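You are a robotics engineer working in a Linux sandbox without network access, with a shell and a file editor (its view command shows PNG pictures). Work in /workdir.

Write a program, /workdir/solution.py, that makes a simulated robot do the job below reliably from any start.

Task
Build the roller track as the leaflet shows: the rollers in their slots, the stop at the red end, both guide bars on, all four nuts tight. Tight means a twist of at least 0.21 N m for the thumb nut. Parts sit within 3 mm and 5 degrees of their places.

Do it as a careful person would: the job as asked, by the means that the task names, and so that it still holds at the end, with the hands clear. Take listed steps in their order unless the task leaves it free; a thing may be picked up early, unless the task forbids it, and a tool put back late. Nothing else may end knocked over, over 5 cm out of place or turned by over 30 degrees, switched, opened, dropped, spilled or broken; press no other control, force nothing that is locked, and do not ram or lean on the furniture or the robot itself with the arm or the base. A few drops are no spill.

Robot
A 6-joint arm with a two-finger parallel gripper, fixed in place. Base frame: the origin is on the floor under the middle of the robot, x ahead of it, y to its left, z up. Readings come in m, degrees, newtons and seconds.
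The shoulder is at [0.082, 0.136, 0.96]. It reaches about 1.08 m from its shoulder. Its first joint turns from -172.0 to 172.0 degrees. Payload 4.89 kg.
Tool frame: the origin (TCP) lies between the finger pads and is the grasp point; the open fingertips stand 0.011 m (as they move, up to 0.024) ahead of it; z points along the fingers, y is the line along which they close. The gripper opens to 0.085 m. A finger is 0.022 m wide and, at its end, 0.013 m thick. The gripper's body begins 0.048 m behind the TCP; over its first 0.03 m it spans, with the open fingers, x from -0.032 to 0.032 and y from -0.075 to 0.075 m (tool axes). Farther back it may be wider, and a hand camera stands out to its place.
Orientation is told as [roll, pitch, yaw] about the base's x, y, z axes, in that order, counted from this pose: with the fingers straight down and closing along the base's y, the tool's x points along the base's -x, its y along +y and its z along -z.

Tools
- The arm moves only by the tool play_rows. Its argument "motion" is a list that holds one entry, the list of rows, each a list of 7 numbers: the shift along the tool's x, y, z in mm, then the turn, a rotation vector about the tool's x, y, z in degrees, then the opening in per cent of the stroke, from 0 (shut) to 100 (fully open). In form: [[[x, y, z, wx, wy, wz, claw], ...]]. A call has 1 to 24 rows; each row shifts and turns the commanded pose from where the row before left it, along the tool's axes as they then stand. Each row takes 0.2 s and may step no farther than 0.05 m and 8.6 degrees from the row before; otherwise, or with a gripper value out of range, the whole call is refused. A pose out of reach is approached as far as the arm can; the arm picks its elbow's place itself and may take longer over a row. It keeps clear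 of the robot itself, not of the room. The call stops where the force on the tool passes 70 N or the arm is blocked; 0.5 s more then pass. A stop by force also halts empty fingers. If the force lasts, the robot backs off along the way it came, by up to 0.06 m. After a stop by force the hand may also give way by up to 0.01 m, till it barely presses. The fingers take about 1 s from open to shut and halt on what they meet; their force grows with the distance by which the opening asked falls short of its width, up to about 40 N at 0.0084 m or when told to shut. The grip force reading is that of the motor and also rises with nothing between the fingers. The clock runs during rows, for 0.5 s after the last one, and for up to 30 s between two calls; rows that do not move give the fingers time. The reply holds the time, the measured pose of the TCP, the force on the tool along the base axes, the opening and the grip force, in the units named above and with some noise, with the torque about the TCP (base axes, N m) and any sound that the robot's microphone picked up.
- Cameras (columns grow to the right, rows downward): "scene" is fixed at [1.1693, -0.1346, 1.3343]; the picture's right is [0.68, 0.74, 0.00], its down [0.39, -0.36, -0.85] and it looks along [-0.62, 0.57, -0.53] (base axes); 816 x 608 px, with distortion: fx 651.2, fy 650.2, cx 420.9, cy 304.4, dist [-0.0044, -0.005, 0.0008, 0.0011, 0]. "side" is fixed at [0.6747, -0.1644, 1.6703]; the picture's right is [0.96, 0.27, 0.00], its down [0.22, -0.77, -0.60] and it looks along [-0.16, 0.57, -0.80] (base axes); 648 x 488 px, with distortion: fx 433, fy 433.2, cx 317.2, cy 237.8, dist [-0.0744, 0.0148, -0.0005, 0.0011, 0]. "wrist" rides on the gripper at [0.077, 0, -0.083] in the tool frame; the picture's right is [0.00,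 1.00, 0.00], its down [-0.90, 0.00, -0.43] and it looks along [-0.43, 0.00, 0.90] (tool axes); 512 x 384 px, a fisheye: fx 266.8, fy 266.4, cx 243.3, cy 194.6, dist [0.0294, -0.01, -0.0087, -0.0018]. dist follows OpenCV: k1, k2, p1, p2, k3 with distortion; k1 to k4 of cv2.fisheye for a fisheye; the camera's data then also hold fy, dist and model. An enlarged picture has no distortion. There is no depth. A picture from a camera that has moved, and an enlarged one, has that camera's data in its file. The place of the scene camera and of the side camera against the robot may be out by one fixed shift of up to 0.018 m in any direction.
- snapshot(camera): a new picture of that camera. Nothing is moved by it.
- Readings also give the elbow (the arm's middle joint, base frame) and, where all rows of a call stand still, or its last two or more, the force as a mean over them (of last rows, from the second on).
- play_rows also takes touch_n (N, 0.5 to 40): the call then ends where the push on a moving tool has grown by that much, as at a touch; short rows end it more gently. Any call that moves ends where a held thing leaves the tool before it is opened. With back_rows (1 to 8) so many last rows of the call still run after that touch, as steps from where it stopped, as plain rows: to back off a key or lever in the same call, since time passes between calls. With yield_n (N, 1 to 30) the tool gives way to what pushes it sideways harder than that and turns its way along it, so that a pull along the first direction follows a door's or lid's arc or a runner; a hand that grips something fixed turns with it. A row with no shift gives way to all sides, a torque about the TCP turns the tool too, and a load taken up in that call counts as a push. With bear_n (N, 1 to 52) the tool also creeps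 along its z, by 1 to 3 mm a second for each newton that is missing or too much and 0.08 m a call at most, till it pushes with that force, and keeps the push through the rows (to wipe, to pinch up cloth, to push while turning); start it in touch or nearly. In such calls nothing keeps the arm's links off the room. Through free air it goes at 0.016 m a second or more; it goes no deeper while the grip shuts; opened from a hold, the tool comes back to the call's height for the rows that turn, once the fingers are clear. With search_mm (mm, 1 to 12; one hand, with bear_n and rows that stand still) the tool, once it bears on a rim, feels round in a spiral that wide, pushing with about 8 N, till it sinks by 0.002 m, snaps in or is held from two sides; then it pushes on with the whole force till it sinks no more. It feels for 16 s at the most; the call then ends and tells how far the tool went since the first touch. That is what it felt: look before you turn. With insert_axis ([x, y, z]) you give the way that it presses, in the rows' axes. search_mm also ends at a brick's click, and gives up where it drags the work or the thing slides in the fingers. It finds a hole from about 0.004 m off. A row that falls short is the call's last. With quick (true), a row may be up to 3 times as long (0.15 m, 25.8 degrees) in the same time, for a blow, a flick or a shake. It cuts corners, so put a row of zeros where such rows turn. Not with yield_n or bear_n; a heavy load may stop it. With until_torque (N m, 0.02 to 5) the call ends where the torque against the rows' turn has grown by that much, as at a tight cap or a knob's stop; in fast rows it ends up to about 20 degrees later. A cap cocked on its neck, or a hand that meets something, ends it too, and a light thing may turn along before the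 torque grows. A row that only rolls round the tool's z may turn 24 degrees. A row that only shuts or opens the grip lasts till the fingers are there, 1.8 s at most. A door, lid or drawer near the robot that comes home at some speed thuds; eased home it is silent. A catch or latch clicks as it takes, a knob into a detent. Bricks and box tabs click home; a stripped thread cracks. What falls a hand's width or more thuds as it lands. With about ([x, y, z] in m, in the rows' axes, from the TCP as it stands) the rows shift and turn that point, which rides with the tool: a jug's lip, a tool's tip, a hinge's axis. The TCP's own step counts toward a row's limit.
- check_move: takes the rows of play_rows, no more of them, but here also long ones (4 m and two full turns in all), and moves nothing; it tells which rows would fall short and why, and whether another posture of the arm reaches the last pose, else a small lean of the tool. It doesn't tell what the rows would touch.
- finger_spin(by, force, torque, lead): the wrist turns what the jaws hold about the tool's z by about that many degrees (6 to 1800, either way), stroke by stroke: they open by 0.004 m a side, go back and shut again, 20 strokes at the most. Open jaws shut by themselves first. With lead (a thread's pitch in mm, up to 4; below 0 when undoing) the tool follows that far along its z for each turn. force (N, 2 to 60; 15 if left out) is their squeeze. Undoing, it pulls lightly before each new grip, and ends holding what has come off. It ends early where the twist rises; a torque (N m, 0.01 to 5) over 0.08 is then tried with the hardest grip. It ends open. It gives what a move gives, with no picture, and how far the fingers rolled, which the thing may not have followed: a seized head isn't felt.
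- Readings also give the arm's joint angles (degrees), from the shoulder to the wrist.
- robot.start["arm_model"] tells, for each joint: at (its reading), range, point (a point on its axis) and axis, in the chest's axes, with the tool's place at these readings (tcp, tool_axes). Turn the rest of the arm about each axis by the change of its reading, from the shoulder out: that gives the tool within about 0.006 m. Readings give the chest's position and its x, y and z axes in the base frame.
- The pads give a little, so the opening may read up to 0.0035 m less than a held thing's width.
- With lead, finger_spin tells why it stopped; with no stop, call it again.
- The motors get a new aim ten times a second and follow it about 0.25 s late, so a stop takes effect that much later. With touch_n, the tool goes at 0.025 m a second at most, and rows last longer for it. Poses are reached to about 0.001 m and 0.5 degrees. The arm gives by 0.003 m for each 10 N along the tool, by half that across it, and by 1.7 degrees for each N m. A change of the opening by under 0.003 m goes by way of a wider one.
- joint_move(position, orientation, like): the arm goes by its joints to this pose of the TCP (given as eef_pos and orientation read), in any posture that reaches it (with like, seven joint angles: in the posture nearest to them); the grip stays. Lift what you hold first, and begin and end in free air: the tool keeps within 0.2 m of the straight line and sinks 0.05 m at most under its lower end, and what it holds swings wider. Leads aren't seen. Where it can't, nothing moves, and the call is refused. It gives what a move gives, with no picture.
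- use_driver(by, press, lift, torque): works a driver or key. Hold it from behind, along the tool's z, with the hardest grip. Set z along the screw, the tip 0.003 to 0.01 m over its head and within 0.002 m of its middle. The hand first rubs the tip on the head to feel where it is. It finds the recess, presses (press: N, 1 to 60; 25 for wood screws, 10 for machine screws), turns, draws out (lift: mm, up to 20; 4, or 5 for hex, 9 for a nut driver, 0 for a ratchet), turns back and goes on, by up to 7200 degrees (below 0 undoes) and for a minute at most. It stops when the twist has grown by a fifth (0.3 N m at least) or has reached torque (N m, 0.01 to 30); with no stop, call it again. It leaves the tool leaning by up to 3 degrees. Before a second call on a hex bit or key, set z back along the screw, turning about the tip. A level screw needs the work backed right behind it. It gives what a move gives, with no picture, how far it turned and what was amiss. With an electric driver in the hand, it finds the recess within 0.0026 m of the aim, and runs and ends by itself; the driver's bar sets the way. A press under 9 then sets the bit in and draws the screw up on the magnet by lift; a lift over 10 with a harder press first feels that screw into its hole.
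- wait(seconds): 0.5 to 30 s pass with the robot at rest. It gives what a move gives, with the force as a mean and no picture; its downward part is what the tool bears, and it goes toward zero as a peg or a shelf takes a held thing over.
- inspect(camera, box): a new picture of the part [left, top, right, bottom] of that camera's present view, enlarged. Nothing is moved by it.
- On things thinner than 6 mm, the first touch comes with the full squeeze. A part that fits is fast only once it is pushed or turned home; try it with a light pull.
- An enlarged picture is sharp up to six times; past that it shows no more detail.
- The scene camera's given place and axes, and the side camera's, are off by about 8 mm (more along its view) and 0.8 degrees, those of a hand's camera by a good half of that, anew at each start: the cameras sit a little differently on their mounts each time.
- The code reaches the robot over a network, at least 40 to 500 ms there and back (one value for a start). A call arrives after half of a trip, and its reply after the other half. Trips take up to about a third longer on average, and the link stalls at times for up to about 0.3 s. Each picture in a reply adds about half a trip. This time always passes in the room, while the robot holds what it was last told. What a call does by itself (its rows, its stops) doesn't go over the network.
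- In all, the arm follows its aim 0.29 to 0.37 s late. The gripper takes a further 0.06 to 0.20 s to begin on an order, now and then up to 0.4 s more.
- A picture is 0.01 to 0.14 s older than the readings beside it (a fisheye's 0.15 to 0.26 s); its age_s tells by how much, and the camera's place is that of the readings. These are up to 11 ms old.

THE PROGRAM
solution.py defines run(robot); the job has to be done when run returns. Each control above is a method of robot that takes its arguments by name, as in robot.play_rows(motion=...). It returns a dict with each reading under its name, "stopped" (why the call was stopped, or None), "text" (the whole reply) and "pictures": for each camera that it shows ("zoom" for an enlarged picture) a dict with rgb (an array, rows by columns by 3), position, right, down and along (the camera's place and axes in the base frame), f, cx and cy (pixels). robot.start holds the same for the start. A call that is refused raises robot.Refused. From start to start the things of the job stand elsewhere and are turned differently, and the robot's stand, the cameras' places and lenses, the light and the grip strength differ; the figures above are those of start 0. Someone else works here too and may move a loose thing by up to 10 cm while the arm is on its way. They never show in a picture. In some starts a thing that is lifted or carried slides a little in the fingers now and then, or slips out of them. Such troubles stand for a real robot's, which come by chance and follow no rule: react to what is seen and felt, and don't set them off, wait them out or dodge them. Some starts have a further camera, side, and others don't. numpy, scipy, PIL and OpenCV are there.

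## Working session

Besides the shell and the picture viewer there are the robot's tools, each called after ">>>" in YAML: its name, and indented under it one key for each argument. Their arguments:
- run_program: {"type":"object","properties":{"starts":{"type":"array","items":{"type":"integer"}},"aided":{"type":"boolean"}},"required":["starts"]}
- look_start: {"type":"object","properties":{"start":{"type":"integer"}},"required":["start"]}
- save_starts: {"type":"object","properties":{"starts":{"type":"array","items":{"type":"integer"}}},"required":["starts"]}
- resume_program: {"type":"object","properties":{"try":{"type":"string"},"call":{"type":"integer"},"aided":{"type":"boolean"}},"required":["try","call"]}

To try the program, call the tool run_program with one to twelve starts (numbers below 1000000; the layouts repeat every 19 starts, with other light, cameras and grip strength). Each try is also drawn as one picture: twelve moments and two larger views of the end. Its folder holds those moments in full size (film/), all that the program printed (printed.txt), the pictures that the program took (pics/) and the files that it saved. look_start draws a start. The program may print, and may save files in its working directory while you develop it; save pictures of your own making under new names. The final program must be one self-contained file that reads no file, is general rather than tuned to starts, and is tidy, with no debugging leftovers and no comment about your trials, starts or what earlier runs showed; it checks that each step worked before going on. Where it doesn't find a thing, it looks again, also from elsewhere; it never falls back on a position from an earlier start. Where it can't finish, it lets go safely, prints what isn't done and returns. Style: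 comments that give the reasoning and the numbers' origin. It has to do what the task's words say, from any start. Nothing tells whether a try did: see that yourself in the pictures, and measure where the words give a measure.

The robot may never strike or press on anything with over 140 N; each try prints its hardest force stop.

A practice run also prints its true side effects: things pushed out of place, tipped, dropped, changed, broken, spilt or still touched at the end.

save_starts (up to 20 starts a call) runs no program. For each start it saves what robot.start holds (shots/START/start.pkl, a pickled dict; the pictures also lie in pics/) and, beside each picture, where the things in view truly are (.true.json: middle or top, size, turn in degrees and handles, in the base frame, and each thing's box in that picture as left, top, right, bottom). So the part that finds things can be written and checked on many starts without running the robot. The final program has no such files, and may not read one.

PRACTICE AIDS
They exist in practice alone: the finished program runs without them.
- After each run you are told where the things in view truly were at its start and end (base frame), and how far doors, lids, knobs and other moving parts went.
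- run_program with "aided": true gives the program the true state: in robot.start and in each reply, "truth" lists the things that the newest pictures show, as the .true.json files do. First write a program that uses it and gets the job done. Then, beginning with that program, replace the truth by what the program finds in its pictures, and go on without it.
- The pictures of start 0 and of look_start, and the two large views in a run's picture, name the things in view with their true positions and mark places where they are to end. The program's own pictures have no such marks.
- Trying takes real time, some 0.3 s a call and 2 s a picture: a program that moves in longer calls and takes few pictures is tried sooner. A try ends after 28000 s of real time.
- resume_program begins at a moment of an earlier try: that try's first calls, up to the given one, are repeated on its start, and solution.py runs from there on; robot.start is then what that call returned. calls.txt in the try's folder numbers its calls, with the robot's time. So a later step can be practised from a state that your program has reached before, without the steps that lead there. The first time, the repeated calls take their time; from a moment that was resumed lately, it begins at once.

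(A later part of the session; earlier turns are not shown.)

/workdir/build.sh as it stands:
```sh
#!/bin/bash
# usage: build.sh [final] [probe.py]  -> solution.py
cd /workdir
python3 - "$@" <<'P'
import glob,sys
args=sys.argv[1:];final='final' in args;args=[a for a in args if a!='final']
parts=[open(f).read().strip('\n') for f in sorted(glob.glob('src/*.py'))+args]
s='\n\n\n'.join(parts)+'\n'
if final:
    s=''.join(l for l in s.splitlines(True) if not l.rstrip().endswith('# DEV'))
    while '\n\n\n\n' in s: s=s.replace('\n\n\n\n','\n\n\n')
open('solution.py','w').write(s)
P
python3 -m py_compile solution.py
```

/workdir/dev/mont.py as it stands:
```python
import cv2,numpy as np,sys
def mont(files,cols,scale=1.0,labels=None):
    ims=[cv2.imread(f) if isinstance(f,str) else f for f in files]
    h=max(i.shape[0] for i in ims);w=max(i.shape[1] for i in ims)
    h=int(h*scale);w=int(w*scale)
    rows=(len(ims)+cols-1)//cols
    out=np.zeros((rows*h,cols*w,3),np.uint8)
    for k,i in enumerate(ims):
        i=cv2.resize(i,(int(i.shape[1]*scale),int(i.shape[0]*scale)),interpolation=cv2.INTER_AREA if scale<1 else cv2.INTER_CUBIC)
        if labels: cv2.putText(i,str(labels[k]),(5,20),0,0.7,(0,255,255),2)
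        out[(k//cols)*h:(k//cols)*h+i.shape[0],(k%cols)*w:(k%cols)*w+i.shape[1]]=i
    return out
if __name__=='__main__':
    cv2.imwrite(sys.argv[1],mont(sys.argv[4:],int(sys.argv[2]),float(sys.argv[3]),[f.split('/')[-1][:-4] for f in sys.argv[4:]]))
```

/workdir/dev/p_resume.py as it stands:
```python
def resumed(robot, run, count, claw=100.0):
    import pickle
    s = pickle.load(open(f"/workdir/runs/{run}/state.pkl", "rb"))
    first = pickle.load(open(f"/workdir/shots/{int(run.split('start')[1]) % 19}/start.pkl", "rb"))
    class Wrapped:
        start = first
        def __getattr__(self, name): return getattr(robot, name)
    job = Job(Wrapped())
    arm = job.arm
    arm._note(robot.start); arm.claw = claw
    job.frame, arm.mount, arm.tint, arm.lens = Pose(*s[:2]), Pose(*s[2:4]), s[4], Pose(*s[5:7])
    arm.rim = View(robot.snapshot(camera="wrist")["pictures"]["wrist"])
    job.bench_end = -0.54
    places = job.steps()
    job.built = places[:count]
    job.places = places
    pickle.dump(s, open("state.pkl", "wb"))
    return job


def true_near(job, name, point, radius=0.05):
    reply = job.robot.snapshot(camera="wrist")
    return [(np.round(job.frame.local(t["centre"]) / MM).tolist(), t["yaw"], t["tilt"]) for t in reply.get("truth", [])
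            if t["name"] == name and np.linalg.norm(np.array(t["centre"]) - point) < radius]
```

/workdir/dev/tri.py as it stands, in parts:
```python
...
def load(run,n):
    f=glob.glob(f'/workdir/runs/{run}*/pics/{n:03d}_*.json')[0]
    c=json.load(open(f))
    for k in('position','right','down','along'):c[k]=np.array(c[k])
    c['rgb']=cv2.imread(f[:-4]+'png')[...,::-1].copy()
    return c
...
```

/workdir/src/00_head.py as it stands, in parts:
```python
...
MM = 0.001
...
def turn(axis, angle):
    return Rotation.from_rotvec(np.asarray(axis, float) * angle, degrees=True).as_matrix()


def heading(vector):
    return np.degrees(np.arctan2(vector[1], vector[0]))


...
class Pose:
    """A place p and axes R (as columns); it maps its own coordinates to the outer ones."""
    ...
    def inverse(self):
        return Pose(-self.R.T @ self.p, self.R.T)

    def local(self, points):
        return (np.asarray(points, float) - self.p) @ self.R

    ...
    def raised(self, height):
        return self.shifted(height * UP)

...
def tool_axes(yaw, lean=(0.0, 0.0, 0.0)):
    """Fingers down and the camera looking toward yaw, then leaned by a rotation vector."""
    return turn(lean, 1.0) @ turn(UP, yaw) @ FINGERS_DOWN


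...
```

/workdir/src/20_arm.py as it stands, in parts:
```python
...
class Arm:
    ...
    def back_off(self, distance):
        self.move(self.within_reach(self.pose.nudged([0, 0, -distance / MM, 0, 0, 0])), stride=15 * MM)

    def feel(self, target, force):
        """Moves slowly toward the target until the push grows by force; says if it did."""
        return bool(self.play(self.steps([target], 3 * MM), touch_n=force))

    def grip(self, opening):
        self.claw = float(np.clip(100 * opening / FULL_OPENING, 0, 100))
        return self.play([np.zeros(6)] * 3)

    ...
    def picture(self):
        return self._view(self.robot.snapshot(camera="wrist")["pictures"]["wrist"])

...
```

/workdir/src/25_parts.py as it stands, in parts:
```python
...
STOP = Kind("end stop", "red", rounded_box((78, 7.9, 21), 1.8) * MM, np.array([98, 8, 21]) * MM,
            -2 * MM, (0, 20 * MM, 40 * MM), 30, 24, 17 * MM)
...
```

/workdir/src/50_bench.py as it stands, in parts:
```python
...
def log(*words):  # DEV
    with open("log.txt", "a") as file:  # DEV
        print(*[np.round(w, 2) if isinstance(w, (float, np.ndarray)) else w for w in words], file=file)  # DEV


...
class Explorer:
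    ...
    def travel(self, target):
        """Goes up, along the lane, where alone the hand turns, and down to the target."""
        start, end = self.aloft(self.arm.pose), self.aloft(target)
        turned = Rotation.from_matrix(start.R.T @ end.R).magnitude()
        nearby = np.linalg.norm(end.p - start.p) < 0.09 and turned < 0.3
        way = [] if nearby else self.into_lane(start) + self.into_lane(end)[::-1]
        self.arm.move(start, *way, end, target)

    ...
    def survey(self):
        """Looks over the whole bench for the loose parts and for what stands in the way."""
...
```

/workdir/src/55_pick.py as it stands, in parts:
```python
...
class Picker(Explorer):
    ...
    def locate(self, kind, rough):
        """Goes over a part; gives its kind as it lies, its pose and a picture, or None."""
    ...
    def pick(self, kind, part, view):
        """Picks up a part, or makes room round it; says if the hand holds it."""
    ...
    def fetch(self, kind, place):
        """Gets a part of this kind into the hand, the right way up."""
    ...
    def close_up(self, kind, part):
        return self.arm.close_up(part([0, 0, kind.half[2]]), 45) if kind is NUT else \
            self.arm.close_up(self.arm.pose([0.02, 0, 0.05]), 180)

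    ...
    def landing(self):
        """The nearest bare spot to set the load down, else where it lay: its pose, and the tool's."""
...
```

>>> run_program:
  starts: [100,101,102,103,104,105,106,107,108,109,110,111]
  aided: true

```text
start 100: the program ran to its end; ended at 1703 s after 901 calls; force stops 0; side effects: none; picture: runs/037_start100/film.png
truly, at the start (base frame, m): track roller middle [0.039, 0.694, 0.752], turned 126.0 degrees; track roller middle [0.09, 0.596, 0.766], turned -45.0 degrees; track roller middle [0.129, 0.557, 0.766], turned -45.0 degrees; track roller middle [0.169, 0.517, 0.766], turned -45.0 degrees; track roller middle [0.573, 0.134, 0.766], turned -53.0 degrees; track roller middle [0.607, 0.089, 0.766], turned -53.0 degrees; track roller middle [0.641, 0.045, 0.766], turned -53.0 degrees; track roller middle [0.674, 0.0, 0.766], turned -53.0 degrees; end stop middle [0.273, 0.806, 0.761], turned 167.0 degrees; guide bar middle [0.449, 0.553, 0.748], turned -44.0 degrees; guide bar middle [0.421, 0.462, 0.748], turned -45.0 degrees; thumb nut middle [0.708, 0.3, 0.749], turned -27.0 degrees; thumb nut middle [0.728, 0.183, 0.749], turned -90.0 degrees; thumb nut middle [0.632, 0.37, 0.749], turned -68.0 degrees; thumb nut middle [0.777, 0.248, 0.749], turned -88.0 degrees; roller holder middle [0.624, 0.067, 0.755], turned -53.0 degrees
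truly, at the end (base frame, m): track roller middle [0.223, 0.464, 0.776], turned 135.0 degrees; track roller middle [0.254, 0.431, 0.776], turned -45.0 degrees; track roller middle [0.287, 0.4, 0.776], turned -45.0 degrees; track roller middle [0.318, 0.367, 0.776], turned -45.0 degrees; track roller middle [0.35, 0.336, 0.776], turned -45.0 degrees; track roller middle [0.381, 0.304, 0.776], turned -45.0 degrees; track roller middle [0.414, 0.273, 0.776], turned -45.0 degrees; track roller middle [0.444, 0.24, 0.776], turned -45.0 degrees; end stop middle [0.477, 0.208, 0.793], turned 135.0 degrees; guide bar middle [0.285, 0.272, 0.793], turned -45.0 degrees; guide bar middle [0.414, 0.4, 0.793], turned -45.0 degrees; thumb nut middle [0.303, 0.512, 0.81], turned -67.0 degrees; thumb nut middle [0.397, 0.16, 0.81], turned 159.0 degrees; thumb nut middle [0.526, 0.289, 0.81], turned -106.0 degrees; thumb nut middle [0.174, 0.383, 0.81], turned -129.0 degrees; roller holder middle [0.624, 0.067, 0.755], turned -53.0 degrees

start 101: the program ran to its end; ended at 1767 s after 941 calls; force stops 0; side effects: none; picture: runs/037_start101/film.png
truly, at the start (base frame, m): track roller middle [0.059, 0.68, 0.766], turned -33.0 degrees; track roller middle [0.106, 0.649, 0.766], turned -33.0 degrees; track roller middle [0.153, 0.618, 0.766], turned -33.0 degrees; track roller middle [0.258, 0.552, 0.752], turned -47.0 degrees; track roller middle [0.547, 0.191, 0.766], turned -41.0 degrees; track roller middle [0.589, 0.154, 0.766], turned -41.0 degrees; track roller middle [0.631, 0.117, 0.766], turned -41.0 degrees; track roller middle [0.759, 0.063, 0.752], turned 125.0 degrees; end stop middle [0.291, 0.75, 0.761], turned 36.0 degrees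; guide bar middle [0.567, 0.492, 0.748], turned -42.0 degrees; guide bar middle [0.498, 0.455, 0.748], turned -48.0 degrees; thumb nut middle [0.664, 0.274, 0.749], turned -139.0 degrees; thumb nut middle [0.75, 0.229, 0.749], turned -130.0 degrees; thumb nut middle [0.795, 0.278, 0.749], turned -94.0 degrees; thumb nut middle [0.744, 0.326, 0.749], turned -151.0 degrees; roller holder middle [0.129, 0.633, 0.755], turned -33.0 degrees
truly, at the end (base frame, m): track roller middle [0.258, 0.499, 0.776], turned -45.0 degrees; track roller middle [0.289, 0.466, 0.776], turned -45.0 degrees; track roller middle [0.322, 0.434, 0.776], turned -45.0 degrees; track roller middle [0.354, 0.403, 0.776], turned -45.0 degrees; track roller middle [0.385, 0.371, 0.776], turned -45.0 degrees; track roller middle [0.416, 0.338, 0.776], turned -45.0 degrees; track roller middle [0.449, 0.307, 0.776], turned -45.0 degrees; track roller middle [0.48, 0.275, 0.776], turned 135.0 degrees; end stop middle [0.513, 0.245, 0.793], turned -45.0 degrees; guide bar middle [0.32, 0.307, 0.793], turned -45.0 degrees; guide bar middle [0.45, 0.435, 0.793], turned -45.0 degrees; thumb nut middle [0.561, 0.324, 0.81], turned -105.0 degrees; thumb nut middle [0.432, 0.196, 0.81], turned 115.0 degrees; thumb nut middle [0.21, 0.418, 0.81], turned -139.0 degrees; thumb nut middle [0.338, 0.547, 0.81], turned 169.0 degrees; roller holder middle [0.61, 0.135, 0.755], turned -41.0 degrees
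Beginning again with a guide bar: stopped in row 1: the held thing left the tool; the commanded pose is now the measured one
Beginning again with a guide bar: stopped in row 8: the held thing left the tool; the commanded pose is now the measured one

start 102: the program ran to its end; ended at 1794 s after 880 calls; force stops 0; side effects: none; picture: runs/037_start102/film.png
truly, at the start (base frame, m): track roller middle [0.081, 0.816, 0.766], turned -45.0 degrees; track roller middle [0.121, 0.776, 0.766], turned -45.0 degrees; track roller middle [0.16, 0.736, 0.766], turned -45.0 degrees; track roller middle [0.2, 0.697, 0.766], turned -45.0 degrees; track roller middle [0.54, 0.286, 0.766], turned -43.0 degrees; track roller middle [0.581, 0.248, 0.766], turned -43.0 degrees; track roller middle [0.622, 0.209, 0.766], turned -43.0 degrees; track roller middle [0.663, 0.171, 0.766], turned -43.0 degrees; end stop middle [0.291, 0.943, 0.761], turned -59.0 degrees; guide bar middle [0.538, 0.574, 0.748], turned -44.0 degrees; guide bar middle [0.441, 0.566, 0.748], turned -49.0 degrees; thumb nut middle [0.614, 0.405, 0.749], turned -136.0 degrees; thumb nut middle [0.727, 0.365, 0.749], turned 14.0 degrees; thumb nut middle [0.758, 0.556, 0.749], turned -149.0 degrees; thumb nut middle [0.797, 0.304, 0.749], turned -1.0 degrees; roller holder middle [0.601, 0.229, 0.755], turned -43.0 degrees
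truly, at the end (base frame, m): track roller middle [0.222, 0.604, 0.776], turned -45.0 degrees; track roller middle [0.254, 0.573, 0.776], turned -45.0 degrees; track roller middle [0.285, 0.541, 0.776], turned -45.0 degrees; track roller middle [0.318, 0.509, 0.776], turned -45.0 degrees; track roller middle [0.349, 0.476, 0.776], turned -45.0 degrees; track roller middle [0.381, 0.446, 0.776], turned -45.0 degrees; track roller middle [0.415, 0.414, 0.776], turned -45.0 degrees; track roller middle [0.445, 0.382, 0.776], turned -45.0 degrees; end stop middle [0.477, 0.351, 0.793], turned -45.0 degrees; guide bar middle [0.286, 0.414, 0.793], turned -45.0 degrees; guide bar middle [0.413, 0.542, 0.793], turned -45.0 degrees; thumb nut middle [0.526, 0.43, 0.81], turned 175.0 degrees; thumb nut middle [0.397, 0.302, 0.81], turned -96.0 degrees; thumb nut middle [0.303, 0.653, 0.81], turned 174.0 degrees; thumb nut middle [0.174, 0.524, 0.81], turned -38.0 degrees; roller holder middle [0.601, 0.229, 0.755], turned -43.0 degrees

start 103: the program ran to its end; ended at 1783 s after 874 calls; force stops 0; side effects: none; picture: runs/037_start103/film.png
truly, at the start (base frame, m): track roller middle [0.088, 0.68, 0.766], turned -48.0 degrees; track roller middle [0.126, 0.638, 0.766], turned -48.0 degrees; track roller middle [0.163, 0.597, 0.766], turned -48.0 degrees; track roller middle [0.301, 0.484, 0.757], turned 5.0 degrees; track roller middle [0.538, 0.183, 0.766], turned -46.0 degrees; track roller middle [0.577, 0.143, 0.766], turned -46.0 degrees; track roller middle [0.616, 0.103, 0.766], turned -46.0 degrees; track roller middle [0.713, 0.055, 0.752], turned -57.0 degrees; end stop middle [0.393, 0.775, 0.761], turned -47.0 degrees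; guide bar middle [0.521, 0.552, 0.748], turned -50.0 degrees; guide bar middle [0.461, 0.517, 0.748], turned -47.0 degrees; thumb nut middle [0.698, 0.26, 0.749], turned 135.0 degrees; thumb nut middle [0.759, 0.358, 0.749], turned 126.0 degrees; thumb nut middle [0.651, 0.335, 0.749], turned -112.0 degrees; thumb nut middle [0.84, 0.235, 0.749], turned 42.0 degrees; roller holder middle [0.597, 0.123, 0.755], turned -46.0 degrees
truly, at the end (base frame, m): track roller middle [0.258, 0.498, 0.776], turned -45.0 degrees; track roller middle [0.291, 0.467, 0.776], turned -45.0 degrees; track roller middle [0.322, 0.435, 0.776], turned -45.0 degrees; track roller middle [0.353, 0.403, 0.776], turned -45.0 degrees; track roller middle [0.386, 0.371, 0.776], turned -45.0 degrees; track roller middle [0.417, 0.339, 0.776], turned -45.0 degrees; track roller middle [0.448, 0.308, 0.776], turned -45.0 degrees; track roller middle [0.481, 0.275, 0.776], turned -45.0 degrees; end stop middle [0.513, 0.244, 0.793], turned -45.0 degrees; guide bar middle [0.322, 0.307, 0.793], turned -45.0 degrees; guide bar middle [0.45, 0.435, 0.793], turned -45.0 degrees; thumb nut middle [0.432, 0.196, 0.81], turned 12.0 degrees; thumb nut middle [0.338, 0.547, 0.81], turned 88.0 degrees; thumb nut middle [0.561, 0.324, 0.81], turned -158.0 degrees; thumb nut middle [0.21, 0.418, 0.81], turned 8.0 degrees; roller holder middle [0.597, 0.123, 0.755], turned -46.0 degrees

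start 104: the program ran to its end; ended at 1654 s after 877 calls; force stops 0; side effects: none; picture: runs/037_start104/film.png
truly, at the start (base frame, m): track roller middle [0.219, 0.758, 0.766], turned -40.0 degrees; track roller middle [0.262, 0.722, 0.766], turned -40.0 degrees; track roller middle [0.305, 0.686, 0.766], turned -40.0 degrees; track roller middle [0.348, 0.65, 0.766], turned -40.0 degrees; track roller middle [0.702, 0.274, 0.766], turned -52.0 degrees; track roller middle [0.736, 0.229, 0.766], turned -52.0 degrees; track roller middle [0.77, 0.185, 0.766], turned -52.0 degrees; track roller middle [0.805, 0.141, 0.766], turned -52.0 degrees; end stop middle [0.446, 0.87, 0.761], turned 16.0 degrees; guide bar middle [0.651, 0.644, 0.748], turned -50.0 degrees; guide bar middle [0.629, 0.566, 0.748], turned -47.0 degrees; thumb nut middle [0.842, 0.425, 0.749], turned -112.0 degrees; thumb nut middle [0.897, 0.267, 0.749], turned -56.0 degrees; thumb nut middle [0.791, 0.397, 0.749], turned -42.0 degrees; thumb nut middle [0.931, 0.447, 0.749], turned -36.0 degrees; roller holder middle [0.753, 0.207, 0.755], turned -52.0 degrees
truly, at the end (base frame, m): track roller middle [0.399, 0.568, 0.776], turned -45.0 degrees; track roller middle [0.432, 0.538, 0.776], turned -45.0 degrees; track roller middle [0.462, 0.505, 0.776], turned -45.0 degrees; track roller middle [0.494, 0.473, 0.776], turned -45.0 degrees; track roller middle [0.526, 0.441, 0.776], turned -45.0 degrees; track roller middle [0.558, 0.409, 0.776], turned -45.0 degrees; track roller middle [0.59, 0.378, 0.776], turned -45.0 degrees; track roller middle [0.622, 0.345, 0.776], turned -45.0 degrees; end stop middle [0.655, 0.315, 0.793], turned -45.0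 degrees; guide bar middle [0.462, 0.377, 0.793], turned -45.0 degrees; guide bar middle [0.59, 0.506, 0.793], turned -45.0 degrees; thumb nut middle [0.574, 0.266, 0.81], turned 133.0 degrees; thumb nut middle [0.351, 0.489, 0.81], turned -101.0 degrees; thumb nut middle [0.703, 0.395, 0.81], turned -110.0 degrees; thumb nut middle [0.48, 0.618, 0.81], turned -77.0 degrees; roller holder middle [0.753, 0.207, 0.755], turned -52.0 degrees

start 105: the program ran to its end; ended at 2501 s after 1136 calls; force stops 0; side effects: none; picture: runs/037_start105/film.png
truly, at the start (base frame, m): track roller middle [0.115, 0.644, 0.766], turned -50.0 degrees; track roller middle [0.151, 0.601, 0.766], turned -50.0 degrees; track roller middle [0.187, 0.557, 0.766], turned -50.0 degrees; track roller middle [0.222, 0.514, 0.766], turned -50.0 degrees; track roller middle [0.604, 0.123, 0.766], turned -40.0 degrees; track roller middle [0.647, 0.086, 0.766], turned -40.0 degrees; track roller middle [0.69, 0.05, 0.766], turned -40.0 degrees; track roller middle [0.734, -0.049, 0.752], turned -31.0 degrees; end stop middle [0.275, 0.785, 0.761], turned 131.0 degrees; guide bar middle [0.61, 0.444, 0.748], turned -42.0 degrees; guide bar middle [0.487, 0.471, 0.748], turned -47.0 degrees; thumb nut middle [0.711, 0.249, 0.749], turned -108.0 degrees; thumb nut middle [0.788, 0.181, 0.749], turned 109.0 degrees; thumb nut middle [0.786, 0.401, 0.749], turned 9.0 degrees; thumb nut middle [0.857, 0.137, 0.749], turned 176.0 degrees; roller holder middle [0.668, 0.068, 0.755], turned -40.0 degrees
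truly, at the end (base frame, m): track roller middle [0.294, 0.463, 0.776], turned -45.0 degrees; track roller middle [0.325, 0.431, 0.776], turned -45.0 degrees; track roller middle [0.357, 0.399, 0.776], turned -45.0 degrees; track roller middle [0.388, 0.368, 0.776], turned -45.0 degrees; track roller middle [0.421, 0.336, 0.776], turned -45.0 degrees; track roller middle [0.452, 0.303, 0.776], turned -45.0 degrees; track roller middle [0.484, 0.272, 0.776], turned -45.0 degrees; track roller middle [0.516, 0.241, 0.776], turned -45.0 degrees; end stop middle [0.548, 0.208, 0.793], turned 135.0 degrees; guide bar middle [0.357, 0.271, 0.793], turned -45.0 degrees; guide bar middle [0.485, 0.399, 0.793], turned -45.0 degrees; thumb nut middle [0.596, 0.289, 0.81], turned -157.0 degrees; thumb nut middle [0.468, 0.16, 0.81], turned -6.0 degrees; thumb nut middle [0.245, 0.383, 0.81], turned 4.0 degrees; thumb nut middle [0.374, 0.512, 0.81], turned 139.0 degrees; roller holder middle [0.672, 0.065, 0.755], turned -40.0 degrees
Beginning again with a guide bar: stopped in row 6: the held thing left the tool; the commanded pose is now the measured one
Beginning again with a guide bar: stopped in row 6: the held thing left the tool; the commanded pose is now the measured one
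Beginning again with a thumb nut: stopped in row 9: the held thing left the tool; the commanded pose is now the measured one
Beginning again with a thumb nut: stopped in row 6: the held thing left the tool; the commanded pose is now the measured one
solution.py:1398: UserWarning: Gimbal lock detected. Setting third angle to zero since it is not possible to uniquely determine all angles.
  located = self.locate(kind, rough)
solution.py:1402: UserWarning: Gimbal lock detected. Setting third angle to zero since it is not possible to uniquely determine all angles.
  if not self.pick(lying, rough, view):
Beginning again with a thumb nut: it has slid, and its ring does not tell which way

start 106: the program ran to its end; ended at 2090 s after 994 calls; force stops 0; side effects: none; picture: runs/037_start106/film.png
truly, at the start (base frame, m): track roller middle [0.031, 0.817, 0.752], turned -68.0 degrees; track roller middle [0.028, 0.661, 0.766], turned -48.0 degrees; track roller middle [0.066, 0.62, 0.766], turned -48.0 degrees; track roller middle [0.104, 0.579, 0.766], turned -48.0 degrees; track roller middle [0.457, 0.183, 0.766], turned -44.0 degrees; track roller middle [0.498, 0.144, 0.766], turned -44.0 degrees; track roller middle [0.538, 0.105, 0.766], turned -44.0 degrees; track roller middle [0.675, 0.132, 0.752], turned 161.0 degrees; end stop middle [0.258, 0.832, 0.761], turned -80.0 degrees; guide bar middle [0.416, 0.586, 0.748], turned -45.0 degrees; guide bar middle [0.35, 0.576, 0.748], turned -46.0 degrees; thumb nut middle [0.551, 0.334, 0.749], turned -152.0 degrees; thumb nut middle [0.509, 0.31, 0.749], turned -44.0 degrees; thumb nut middle [0.65, 0.26, 0.749], turned 85.0 degrees; thumb nut middle [0.736, 0.313, 0.749], turned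 140.0 degrees; roller holder middle [0.047, 0.641, 0.755], turned -48.0 degrees
truly, at the end (base frame, m): track roller middle [0.152, 0.533, 0.776], turned -45.0 degrees; track roller middle [0.184, 0.503, 0.776], turned -45.0 degrees; track roller middle [0.216, 0.47, 0.776], turned -45.0 degrees; track roller middle [0.247, 0.438, 0.776], turned -45.0 degrees; track roller middle [0.279, 0.407, 0.776], turned -45.0 degrees; track roller middle [0.31, 0.374, 0.776], turned -45.0 degrees; track roller middle [0.342, 0.342, 0.776], turned -45.0 degrees; track roller middle [0.375, 0.312, 0.776], turned 135.0 degrees; end stop middle [0.407, 0.28, 0.793], turned -45.0 degrees; guide bar middle [0.215, 0.343, 0.793], turned -45.0 degrees; guide bar middle [0.344, 0.471, 0.793], turned -45.0 degrees; thumb nut middle [0.326, 0.231, 0.81], turned 99.0 degrees; thumb nut middle [0.455, 0.36, 0.81], turned -124.0 degrees; thumb nut middle [0.232, 0.582, 0.81], turned -64.0 degrees; thumb nut middle [0.104, 0.454, 0.81], turned 116.0 degrees; roller holder middle [0.518, 0.125, 0.755], turned -44.0 degrees
Beginning again with a roller: stopped in row 1: the held thing left the tool; the commanded pose is now the measured one
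Beginning again with a thumb nut: stopped in row 9: the held thing left the tool; the commanded pose is now the measured one
Beginning again with a thumb nut: it has slid, and its ring does not tell which way
Beginning again with a thumb nut: it has slid, and its ring does not tell which way

start 107: the program ran to its end; ended at 2025 s after 1005 calls; force stops 0; side effects: none; picture: runs/037_start107/film.png
truly, at the start (base frame, m): track roller middle [0.21, 0.781, 0.766], turned -60.0 degrees; track roller middle [0.238, 0.732, 0.766], turned -60.0 degrees; track roller middle [0.267, 0.684, 0.766], turned -60.0 degrees; track roller middle [0.295, 0.636, 0.766], turned -60.0 degrees; track roller middle [0.695, 0.251, 0.766], turned -45.0 degrees; track roller middle [0.735, 0.212, 0.766], turned -45.0 degrees; track roller middle [0.774, 0.172, 0.766], turned -45.0 degrees; track roller middle [0.814, 0.132, 0.766], turned -45.0 degrees; end stop middle [0.45, 0.882, 0.761], turned -85.0 degrees; guide bar middle [0.67, 0.585, 0.748], turned -45.0 degrees; guide bar middle [0.629, 0.548, 0.748], turned -48.0 degrees; thumb nut middle [0.831, 0.401, 0.749], turned -142.0 degrees; thumb nut middle [0.887, 0.285, 0.749], turned -135.0 degrees; thumb nut middle [0.849, 0.338, 0.749], turned -14.0 degrees; thumb nut middle [0.94, 0.522, 0.749], turned -141.0 degrees; roller holder middle [0.755, 0.192, 0.755], turned -45.0 degrees
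truly, at the end (base frame, m): track roller middle [0.399, 0.569, 0.776], turned -45.0 degrees; track roller middle [0.43, 0.537, 0.776], turned -45.0 degrees; track roller middle [0.462, 0.505, 0.776], turned -45.0 degrees; track roller middle [0.494, 0.474, 0.776], turned -45.0 degrees; track roller middle [0.527, 0.442, 0.776], turned -45.0 degrees; track roller middle [0.557, 0.409, 0.776], turned -45.0 degrees; track roller middle [0.59, 0.379, 0.776], turned -45.0 degrees; track roller middle [0.622, 0.346, 0.776], turned -45.0 degrees; end stop middle [0.654, 0.315, 0.793], turned -45.0 degrees; guide bar middle [0.462, 0.379, 0.793], turned -45.0 degrees; guide bar middle [0.591, 0.507, 0.793], turned -45.0 degrees; thumb nut middle [0.703, 0.395, 0.81], turned -177.0 degrees; thumb nut middle [0.351, 0.489, 0.81], turned -161.0 degrees; thumb nut middle [0.574, 0.266, 0.81], turned -123.0 degrees; thumb nut middle [0.48, 0.618, 0.81], turned -178.0 degrees; roller holder middle [0.755, 0.192, 0.755], turned -45.0 degrees
Beginning again with a roller: stopped in row 6: the held thing left the tool; the commanded pose is now the measured one
Beginning again with a roller: stopped in row 6: the held thing left the tool; the commanded pose is now the measured one
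Beginning again with a roller: stopped in row 7: the held thing left the tool; the commanded pose is now the measured one

start 108: the program ran to its end; ended at 1791 s after 850 calls; force stops 0; side effects: none; picture: runs/037_start108/film.png
truly, at the start (base frame, m): track roller middle [0.179, 0.799, 0.752], turned 110.0 degrees; track roller middle [0.239, 0.694, 0.766], turned -44.0 degrees; track roller middle [0.279, 0.655, 0.766], turned -44.0 degrees; track roller middle [0.319, 0.616, 0.766], turned -44.0 degrees; track roller middle [0.695, 0.285, 0.766], turned -44.0 degrees; track roller middle [0.736, 0.247, 0.766], turned -44.0 degrees; track roller middle [0.776, 0.208, 0.766], turned -44.0 degrees; track roller middle [0.817, 0.169, 0.766], turned -44.0 degrees; end stop middle [0.339, 0.937, 0.761], turned 76.0 degrees; guide bar middle [0.581, 0.734, 0.748], turned 129.0 degrees; guide bar middle [0.539, 0.666, 0.748], turned -49.0 degrees; thumb nut middle [0.747, 0.426, 0.749], turned -144.0 degrees; thumb nut middle [0.849, 0.332, 0.749], turned -117.0 degrees; thumb nut middle [0.808, 0.499, 0.749], turned -176.0 degrees; thumb nut middle [0.813, 0.418, 0.749], turned 53.0 degrees; roller holder middle [0.756, 0.227, 0.755], turned -44.0 degrees
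truly, at the end (base frame, m): track roller middle [0.365, 0.605, 0.776], turned 135.0 degrees; track roller middle [0.396, 0.573, 0.776], turned -45.0 degrees; track roller middle [0.428, 0.541, 0.776], turned -45.0 degrees; track roller middle [0.46, 0.509, 0.776], turned -45.0 degrees; track roller middle [0.491, 0.477, 0.776], turned -45.0 degrees; track roller middle [0.523, 0.445, 0.776], turned -45.0 degrees; track roller middle [0.555, 0.414, 0.776], turned -45.0 degrees; track roller middle [0.587, 0.382, 0.776], turned -45.0 degrees; end stop middle [0.619, 0.35, 0.793], turned 135.0 degrees; guide bar middle [0.428, 0.412, 0.793], turned 135.0 degrees; guide bar middle [0.556, 0.542, 0.793], turned -45.0 degrees; thumb nut middle [0.667, 0.43, 0.81], turned 147.0 degrees; thumb nut middle [0.316, 0.524, 0.81], turned -159.0 degrees; thumb nut middle [0.444, 0.653, 0.81], turned 145.0 degrees; thumb nut middle [0.538, 0.302, 0.81], turned -59.0 degrees; roller holder middle [0.756, 0.227, 0.755], turned -44.0 degrees

start 109: the program ran to its end; ended at 2169 s after 1012 calls; force stops 0; side effects: none; picture: runs/037_start109/film.png
truly, at the start (base frame, m): track roller middle [0.117, 0.664, 0.755], turned 99.0 degrees; track roller middle [0.218, 0.609, 0.766], turned -50.0 degrees; track roller middle [0.254, 0.566, 0.766], turned -50.0 degrees; track roller middle [0.29, 0.523, 0.766], turned -50.0 degrees; track roller middle [0.646, 0.189, 0.766], turned -54.0 degrees; track roller middle [0.679, 0.144, 0.766], turned -54.0 degrees; track roller middle [0.712, 0.099, 0.766], turned -54.0 degrees; track roller middle [0.828, 0.064, 0.752], turned -62.0 degrees; end stop middle [0.359, 0.867, 0.761], turned -171.0 degrees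; guide bar middle [0.575, 0.553, 0.748], turned -48.0 degrees; guide bar middle [0.513, 0.52, 0.748], turned -48.0 degrees; thumb nut middle [0.747, 0.368, 0.749], turned -77.0 degrees; thumb nut middle [0.739, 0.299, 0.749], turned -162.0 degrees; thumb nut middle [0.831, 0.402, 0.749], turned 81.0 degrees; thumb nut middle [0.913, 0.336, 0.749], turned 51.0 degrees; roller holder middle [0.696, 0.121, 0.755], turned -54.0 degrees
truly, at the end (base frame, m): track roller middle [0.328, 0.497, 0.776], turned 135.0 degrees; track roller middle [0.361, 0.467, 0.776], turned -45.0 degrees; track roller middle [0.392, 0.434, 0.776], turned -45.0 degrees; track roller middle [0.424, 0.402, 0.776], turned -45.0 degrees; track roller middle [0.455, 0.37, 0.776], turned -45.0 degrees; track roller middle [0.487, 0.338, 0.776], turned -45.0 degrees; track roller middle [0.519, 0.306, 0.776], turned -45.0 degrees; track roller middle [0.551, 0.275, 0.776], turned -45.0 degrees; end stop middle [0.583, 0.243, 0.793], turned 135.0 degrees; guide bar middle [0.392, 0.306, 0.793], turned -45.0 degrees; guide bar middle [0.52, 0.435, 0.793], turned -45.0 degrees; thumb nut middle [0.503, 0.196, 0.81], turned 175.0 degrees; thumb nut middle [0.632, 0.324, 0.81], turned 165.0 degrees; thumb nut middle [0.409, 0.547, 0.81], turned 48.0 degrees; thumb nut middle [0.28, 0.418, 0.81], turned 27.0 degrees; roller holder middle [0.698, 0.118, 0.755], turned -54.0 degrees
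Beginning again with a roller: stopped in row 8: the held thing left the tool; the commanded pose is now the measured one
Beginning again with a thumb nut: stopped in row 10: the held thing left the tool; the commanded pose is now the measured one

start 110: the program ran to its end; ended at 1932 s after 849 calls; force stops 0; side effects: none; picture: runs/037_start110/film.png
truly, at the start (base frame, m): track roller middle [0.0, 0.641, 0.766], turned -34.0 degrees; track roller middle [0.046, 0.609, 0.766], turned -34.0 degrees; track roller middle [0.092, 0.578, 0.766], turned -34.0 degrees; track roller middle [0.138, 0.546, 0.766], turned -34.0 degrees; track roller middle [0.477, 0.209, 0.766], turned -48.0 degrees; track roller middle [0.515, 0.168, 0.766], turned -48.0 degrees; track roller middle [0.553, 0.127, 0.766], turned -48.0 degrees; track roller middle [0.591, 0.085, 0.766], turned -48.0 degrees; end stop middle [0.22, 0.825, 0.761], turned 75.0 degrees; guide bar middle [0.471, 0.577, 0.748], turned 132.0 degrees; guide bar middle [0.391, 0.53, 0.748], turned 123.0 degrees; thumb nut middle [0.589, 0.346, 0.749], turned -111.0 degrees; thumb nut middle [0.668, 0.384, 0.749], turned -146.0 degrees; thumb nut middle [0.737, 0.409, 0.749], turned 59.0 degrees; thumb nut middle [0.69, 0.179, 0.749], turned 132.0 degrees; roller holder middle [0.069, 0.594, 0.755], turned -34.0 degrees
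truly, at the end (base frame, m): track roller middle [0.187, 0.499, 0.776], turned -45.0 degrees; track roller middle [0.219, 0.467, 0.776], turned -45.0 degrees; track roller middle [0.251, 0.435, 0.776], turned -45.0 degrees; track roller middle [0.283, 0.404, 0.776], turned -45.0 degrees; track roller middle [0.315, 0.372, 0.776], turned -45.0 degrees; track roller middle [0.346, 0.339, 0.776], turned -45.0 degrees; track roller middle [0.378, 0.308, 0.776], turned -45.0 degrees; track roller middle [0.41, 0.276, 0.776], turned -45.0 degrees; end stop middle [0.443, 0.245, 0.793], turned 135.0 degrees; guide bar middle [0.251, 0.307, 0.793], turned 135.0 degrees; guide bar middle [0.379, 0.437, 0.793], turned 135.0 degrees; thumb nut middle [0.49, 0.324, 0.81], turned -166.0 degrees; thumb nut middle [0.268, 0.547, 0.81], turned 171.0 degrees; thumb nut middle [0.139, 0.418, 0.81], turned 16.0 degrees; thumb nut middle [0.362, 0.196, 0.81], turned 18.0 degrees; roller holder middle [0.534, 0.147, 0.755], turned -48.0 degrees

start 111: the program ran to its end; ended at 1932 s after 935 calls; force stops 0; side effects: none; picture: runs/037_start111/film.png
truly, at the start (base frame, m): track roller middle [0.088, 0.668, 0.752], turned 142.0 degrees; track roller middle [0.167, 0.592, 0.766], turned -43.0 degrees; track roller middle [0.208, 0.554, 0.766], turned -43.0 degrees; track roller middle [0.248, 0.515, 0.766], turned -43.0 degrees; track roller middle [0.575, 0.147, 0.766], turned -43.0 degrees; track roller middle [0.616, 0.109, 0.766], turned -43.0 degrees; track roller middle [0.657, 0.07, 0.766], turned -43.0 degrees; track roller middle [0.697, 0.032, 0.766], turned -43.0 degrees; end stop middle [0.339, 0.749, 0.761], turned 107.0 degrees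; guide bar middle [0.542, 0.486, 0.748], turned -44.0 degrees; guide bar middle [0.507, 0.411, 0.748], turned -45.0 degrees; thumb nut middle [0.701, 0.288, 0.749], turned -127.0 degrees; thumb nut middle [0.794, 0.177, 0.749], turned -25.0 degrees; thumb nut middle [0.777, 0.242, 0.749], turned 102.0 degrees; thumb nut middle [0.784, 0.358, 0.749], turned 162.0 degrees; roller holder middle [0.187, 0.573, 0.755], turned -43.0 degrees
truly, at the end (base frame, m): track roller middle [0.292, 0.462, 0.776], turned 135.0 degrees; track roller middle [0.325, 0.431, 0.776], turned -45.0 degrees; track roller middle [0.356, 0.399, 0.776], turned -45.0 degrees; track roller middle [0.389, 0.368, 0.776], turned -45.0 degrees; track roller middle [0.42, 0.335, 0.776], turned -45.0 degrees; track roller middle [0.453, 0.304, 0.776], turned -45.0 degrees; track roller middle [0.484, 0.272, 0.776], turned -45.0 degrees; track roller middle [0.515, 0.24, 0.776], turned -45.0 degrees; end stop middle [0.548, 0.209, 0.793], turned 135.0 degrees; guide bar middle [0.357, 0.271, 0.793], turned -45.0 degrees; guide bar middle [0.486, 0.4, 0.793], turned -45.0 degrees; thumb nut middle [0.596, 0.289, 0.81], turned -173.0 degrees; thumb nut middle [0.468, 0.16, 0.81], turned -130.0 degrees; thumb nut middle [0.245, 0.383, 0.81], turned 59.0 degrees; thumb nut middle [0.374, 0.512, 0.81], turned 130.0 degrees; roller holder middle [0.636, 0.09, 0.755], turned -43.0 degrees
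```

```bash
cd /workdir; dev/lg.sh runs/037_* | cut -c1-1100
```

```text
== runs/037_start100 built 15 top/turns/past 79.4/31/41 78.9/35/38 79.1/22/39 79.1/33/40 grip 31.6
agree 0.58 | #1 survey [9 1 2 6]  | #11 drag [-0.11 28. 0. ] [-0.68 28.05 -0.34] [-1.2
== runs/037_start101 built 15 top/turns/past 78.9/28/41 78.9/17/40 79.0/23/40 78.7/33/46 grip 39.7
agree 0.60 | #1 survey [8 2 2 5]  | #9 in hand [0.6 -0.1 26.8] [-179.9 -0.4 179.9] 16.2 was [0.5 -0.0 22.3 180.0 -0.0] | #10 MISHAP stopped in row 1: the held thing left the tool; th [-23.2 210.9 81.9] [180.0 0.1 -176.5] 0.1 548.0 | #10 survey [0 0 2 6]  | #10 MISHAP stopped in row 8: the held thing left the tool; th [-29.5 72.4 152.0] [179.7 -0.5 -176.7] 0.2 614.2 | #10 survey [0 1 2 5]  | #11 drag [ 1.19 22.97 0. ] [ 1.03 21.91 -0.21] [-2.8
== runs/037_start102 built 15 top/turns/past 78.9/25/34 79.0/28/35 78.9/26/36 78.9/31/37 grip 22.7
agree 0.74 | #1 survey [8 1 2 4]  | #11 drag [ 2.9 37.89 0. ] [ 3.47 38.4 -0.2 ] [-2. 
== runs/037_start103 built 15 top/turns/past 78.9/33/31 78.8/43/48 78.9/47+24/38 79.1/42/34 grip 23.6
agree 0.64 | #1 survey [8 1 2 4]  | #2 seat [-0.38 0.46 3.48] | #13 seat [-0.26 1.07 6.7] | #13 search [1.44 -0.2 -1.5]
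== runs/037_start104 built 15 top/turns/past 79.1/32/38 78.9/29/39 78.8/27/39 78.9/25/45 grip 44.4
agree 0.64 | #1 survey [8 1 2 4]  | #5 seat [-0.46 -0.09 10.3] | #5 search [0.18 -0.3 2.0]
== runs/037_start105 built 15 top/turns/past 79.0/19/39 78.9/20/40 79.0/25/39 79.2/38/40 grip 36.7
agree 0.66 | #1 survey [9 1 2 4]  | #11 drag [ 0.85 27.99 0. ] [-0.49 28.54 0.23] [-0.9 | #11 MISHAP stopped in row 6: the held thing left the tool; th [-115.9 172.5 82.6] [179.9 -0.1 178.2] 0.0 737.6 | #11 survey [0 0 1 4]  | #11 MISHAP stopped in row 6: the held thing left the tool; th [16.9 167.3 82.6] [-179.9 -0.2 -2.8] 0.0 804.2 | #11 survey [0 0 1 4]  | #12 seat [0.56 0.24 6.8] | #12 search [-1.13 -0.33 -0.2] | #14 MISHAP stopped in row 9: the held thing left the tool; th [158.6 124.3 148.8] [-179.9 0.2 -89.8] 0.0 1472.9 | #14 survey [0 0 0 1]  | #14 MISHAP stopped in row 6: the held thing left the tool; th [448.2 169.1 84.5] [179.9 0.0 -89.9] 0.0 1536.6 | #14 survey [0 0 0 1]  | #14 seat [-0.52 0.02 5.6] | #14 search [-0.73 0.79 -0.3] | #15 survey [0 0 0 0]  | #15 SET DOWN [222.2 270.9 9.0] [0.0 0.0 0.0] [232.9 270.9 24.3] [-180.0 -50.0 -180.0] | #15 MISHAP it has slid and its ring does not tell which way [-155.7 -91.3 125.4] [179.9 -0.1 179.9] 27.2 2000.6 | #15 SET DOWN [-266.7 140.0 9.0] [0.0 0.0 0.0] [-266.6 140.0 27.4] [180.0 0.0 180.0] | #15 survey [0 0 0 0]  | #15 survey
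== runs/037_start106 built 15 top/turns/past 79.0/23/35 79.2/39/35 79.1/24/34 79.1/47+26/34 grip 25.1
agree 0.70 | #1 survey [8 1 2 4]  | #4 MISHAP stopped in row 1: the held thing left the tool; th [-449.6 151.8 83.6] [-179.8 0.1 67.4] 0.0 271.0 | #4 survey [5 1 2 4]  | #9 seat [0.12 0.81 3.51] | #14 MISHAP stopped in row 9: the held thing left the tool; th [205.3 124.1 149.9] [-179.8 -0.4 -90.0] 0.3 1334.6 | #14 survey [0 0 0 2]  | #14 in hand [-2.7 -0.2 18.5] [-179.9 0.1 -135.3] 26.7 was [-0.6 -0.0 18.5 -179.9 0.1] | #14 MISHAP it has slid and its ring does not tell which way [-157.8 89.5 122.8] [-180.0 -0.1 -90.3] 26.7 1401.0 | #14 SET DOWN [-163.0 169.1 9.0] [0.0 0.0 90.0] [-163.0 168.5 27.5] [-180.0 -0.1 -90.0] | #14 survey [0 0 0 2]  | #14 near None grasp [0.0 0.0 18.4] [-180.0 0.0 -135.0] 40.0 t0 | #14 MISHAP it has slid and its ring does not tell which way [-157.2 90.2 123.4] [-179.8 -0.1 -89.9] 27.1 1500.9 | #14 SET DOWN [-103.7 169.1 9.0] [0.0 0.0 90.0] [-103.7 168.2 27.3] [-180.0 0.0 -90.0] | #14 survey [0 0 0 2] 
== runs/037_start107 built 15 top/turns/past 79.0/47+19/34 78.9/26/35 79.1/47/36 79.0/32/36 grip 31.0
agree 0.57 | #1 survey [8 1 2 4]  | #1 MISHAP stopped in row 6: the held thing left the tool; th [-299.9 -25.6 97.5] [-180.0 -0.1 -104.8] 0.1 113.2 | #1 survey [8 1 2 4]  | #2 MISHAP stopped in row 6: the held thing left the tool; th [-353.4 -11.7 97.4] [-179.7 -0.1 -104.7] 0.0 230.3 | #2 survey [7 1 2 4]  | #4 MISHAP stopped in row 7: the held thing left the tool; th [-338.6 17.5 150.0] [179.9 0.3 -104.5] 0.1 399.9 | #4 survey [5 1 2 4]  | #9 seat [-0.16 1.26 12.16] | #9 search [0.12 -0.15 8.06] | #9 in hand [2.4 -0.0 22.3] [-179.9 -5.9 179.9] 16.1 was [1.8 -0.0 21.0 -180.0 -10.1] | #10 seat [-0.87 -0.07 18.68] | #10 search [-0.8 0.29 0.18] | #11 drag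 [ 0.99 17.97 0. ] [ 1.51 16.9 -0. ] [-1.8 | #13 seat [0.27 -0.49 5.7] | #13 search [0.97 -0.07 -0.4] | #14 seat [-0.25 -0.07 6.7] | #14 search [0.24 -0.57 -0.1]
== runs/037_start108 built 15 top/turns/past 78.9/46/38 78.7/43/38 78.7/47+0/39 78.8/24/41 grip 26.8
agree 0.80 | #1 survey [8 2 2 4]  | #10 seat [0.09 0.44 5.45] | #10 search [0.16 -0.34 1.65] | #11 seat [-0.11 0.59 23.2] | #11 search [-0.25 -0.26 1.4] | #12 seat [-0.03 -0.15 6.4] | #12 search [-0.38 -0.5 0.1]
== runs/037_start109 built 15 top/turns/past 79.0/36/33 78.8/47+29/33 79.0/37/33 79.1/47+28/37 grip 28.1
agree 0.70 | #1 survey [8 1 2 5]  | #1 MISHAP stopped in row 8: the held thing left the tool; th [-100.6 -3.4 151.2] [179.8 0.3 -91.7] 0.0 128.7 | #1 survey [8 1 2 5]  | #1 in hand [-0.9 -0.1 17.6] [180.0 0.7 179.9] 24.6 was [0.3 -0.0 14.8 -180.0 0.1] | #2 seat [-0.57 -0.03 8.8] | #2 search [-0.08 -0.1 1.7] | #6 seat [-0.45 -0.1 14.78] | #6 search [-0.02 -0.1 0.18] | #7 seat [-0.12 0.01 4.35] | #7 search [0.09 -0.06 0.55] | #8 take [-0.95 0.45 -24.49] | #11 drag [ 1.31 27.97 0. ] [ 2.36 27.49 -0.1 ] [-2.6 | #14 seat [0.69 -0.18 7.1] | #14 search [-0.51 1.16 -0.1] | #15 MISHAP stopped in row 10: the held thing left the tool; t [276.9 125.9 150.8] [179.6 5.3 -104.9] 0.2 1801.0 | #15 survey [0 0 0 2]  | #15 seat [-0.77 -0.14 6.6] | #15 search [-0.55 1.34 -0.2]
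== runs/037_start110 built 15 top/turns/past 78.9/29/40 78.8/27/39 78.9/47+0/42 78.8/47+0/43 grip 30.5
agree 0.60 | #1 survey [8 2 2 4]  | #12 seat [-0.34 0.52 6.8] | #12 search [0.93 -0.61 0.1]
== runs/037_start111 built 15 top/turns/past 79.2/47+47+15/32 78.9/47+33/29 79.0/47+44/31 79.1/47+47+23/33 grip 20.6
agree 0.70 | #1 survey [8 1 2 4]  | #11 drag [-0.45 53. 0. ] [-6.600e-01 5.465e+01 2 | #13 empty 0.0 | #15 survey [0 0 0 1] 
```

```bash
cd /workdir; grep "BUILT" runs/037_start102/log.txt | sed -n 8p; grep -n "inspect" runs/037_start102/calls.txt | sed -n '30,37p'
cat > dev/p_stop.py <<'P'
def stop_truth(job):
    reply = job.robot.snapshot(camera="side" if "side" in job.robot.start["pictures"] and 0 else "scene")
    return [(np.round(job.frame.local(t["centre"]) / MM).tolist(), t["yaw"], t["tilt"]) for t in reply.get("truth", []) if t["name"] == "end stop"]


def knock_over(job, side):
    arm = job.arm
    job.fetch(STOP, job.places[8][1])
    rest, tool = job.landing()
    tilted = rest @ Pose([0, 0, 4 * MM], turn((1, 0, 0), 32 * side)) @ job.load.held.inverse()
    job.travel(tilted.raised(0.02)); arm.feel(tilted.raised(-0.01), 3)
    arm.grip(60 * MM); job.load = None; arm.back_off(60 * MM)
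    log("KNOCKED", stop_truth(job))
P
cat > dev/p_stop1.py <<'P'
def run(robot):
    job = resumed(robot, "037_start102", 8, claw=36); arm = job.arm
    job.survey()
    knock_over(job, 1)
    job.survey()
    lying, part, view = job.locate(STOP, job.loose[STOP][0])
    log("PICK", lying is STOP, job.pick(lying, part, view))
    job.close_up(lying, part)
    job.travel(Pose(job.frame([0, -0.05, 0.12]), tool_axes(heading(job.frame.R[:, 0]))))
    job.close_up(lying, part); arm.picture()
P
./build.sh dev/p_resume.py dev/p_stop.py dev/p_stop1.py
```

```text
BUILT roller 514.7
258:258 458.6 s inspect
266:266 473.3 s inspect
280:280 498.3 s inspect
290:290 514.9 s inspect
298:298 531.7 s inspect
313:313 560.2 s inspect
323:323 577.4 s inspect
338:338 612.8 s inspect
```

>>> resume_program:
  try: "037_start102"
  call: 290
  aided: true

```text
start 102: the program ran to its end; ended at 635 s after 58 calls; force stops 0; side effects: none; picture: runs/038_start102/film.png
truly, at the start (base frame, m): track roller middle [0.081, 0.816, 0.766], turned -45.0 degrees; track roller middle [0.121, 0.776, 0.766], turned -45.0 degrees; track roller middle [0.16, 0.736, 0.766], turned -45.0 degrees; track roller middle [0.2, 0.697, 0.766], turned -45.0 degrees; track roller middle [0.54, 0.286, 0.766], turned -43.0 degrees; track roller middle [0.581, 0.248, 0.766], turned -43.0 degrees; track roller middle [0.622, 0.209, 0.766], turned -43.0 degrees; track roller middle [0.663, 0.171, 0.766], turned -43.0 degrees; end stop middle [0.291, 0.943, 0.761], turned -59.0 degrees; guide bar middle [0.538, 0.574, 0.748], turned -44.0 degrees; guide bar middle [0.441, 0.566, 0.748], turned -49.0 degrees; thumb nut middle [0.614, 0.405, 0.749], turned -136.0 degrees; thumb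 nut middle [0.727, 0.365, 0.749], turned 14.0 degrees; thumb nut middle [0.758, 0.556, 0.749], turned -149.0 degrees; thumb nut middle [0.797, 0.304, 0.749], turned -1.0 degrees; roller holder middle [0.601, 0.229, 0.755], turned -43.0 degrees
truly, at the end (base frame, m): track roller middle [0.222, 0.604, 0.776], turned -45.0 degrees; track roller middle [0.254, 0.573, 0.776], turned -45.0 degrees; track roller middle [0.286, 0.541, 0.776], turned -45.0 degrees; track roller middle [0.317, 0.509, 0.776], turned -45.0 degrees; track roller middle [0.349, 0.476, 0.776], turned -45.0 degrees; track roller middle [0.382, 0.446, 0.776], turned -45.0 degrees; track roller middle [0.415, 0.414, 0.776], turned -45.0 degrees; track roller middle [0.444, 0.382, 0.776], turned -45.0 degrees; end stop middle [0.332, 0.895, 0.748], turned 134.0 degrees; guide bar middle [0.538, 0.574, 0.748], turned -44.0 degrees; guide bar middle [0.441, 0.566, 0.748], turned -49.0 degrees; thumb nut middle [0.614, 0.405, 0.749], turned -136.0 degrees; thumb nut middle [0.727, 0.365, 0.749], turned 14.0 degrees; thumb nut middle [0.758, 0.556, 0.749], turned -149.0 degrees; thumb nut middle [0.797, 0.304, 0.749], turned -1.0 degrees; roller holder middle [0.601, 0.229, 0.755], turned -43.0 degrees
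```

```bash
cd /workdir && cut -c1-150 runs/038_start102/log.txt; ls runs/038_start102/pics/*.png | tail -8; python3 dev/mont.py view/a.png 3 0.95 $(ls runs/038_start102/pics/*.png | tail -6)
```

```text
survey [0, 1, 2, 4] end -0.54 [-37.6 361.2 133.5] [64.0 0.0 9.9]
  trial True 0.0 0.2
locate end stop True [-368.6 297.2 21.0] [0.0 0.0 76.5] [-370.0 287.9 21.0] [0.0 0.0 76.4]
near [-370.2 287.9 21.0] [-0.0 0.1 76.4] grasp [-23.0 0.0 20.9] [-180.0 15.0 -180.0] 28.0
take: miss [-0.67 -0.62  0.42] [0.5 0.5 0.4] None
lifted [-17.0 0.0 25.9] [-180.0 -15.2 -180.0] 16.2 22.6 [ 0.   -0.35 -1.24]
KNOCKED [([-308.0, 283.0, 8.0], 134.0, 90)]
survey [0, 1, 2, 4] end -0.54 [-38.3 362.4 133.5] [64.0 0.0 9.7]
  trial True 0.0 0.72
  trial False 0.0 0.39
  trial True 0.02 inf
  trial False 0.02 0.4
  trial True 0.04 inf
  trial False 0.04 0.4
locate end stop False [-307.4 278.5 21.0] [0.0 0.0 88.8] [-307.6 282.2 8.0] [0.0 0.0 88.8]
PICK False False
runs/038_start102/pics/382_wrist.png
runs/038_start102/pics/384_wrist.png
runs/038_start102/pics/386_wrist.png
runs/038_start102/pics/390_wrist.png
runs/038_start102/pics/392_wrist.png
runs/038_start102/pics/393_zoom.png
runs/038_start102/pics/395_zoom.png
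runs/038_start102/pics/396_wrist.png
```

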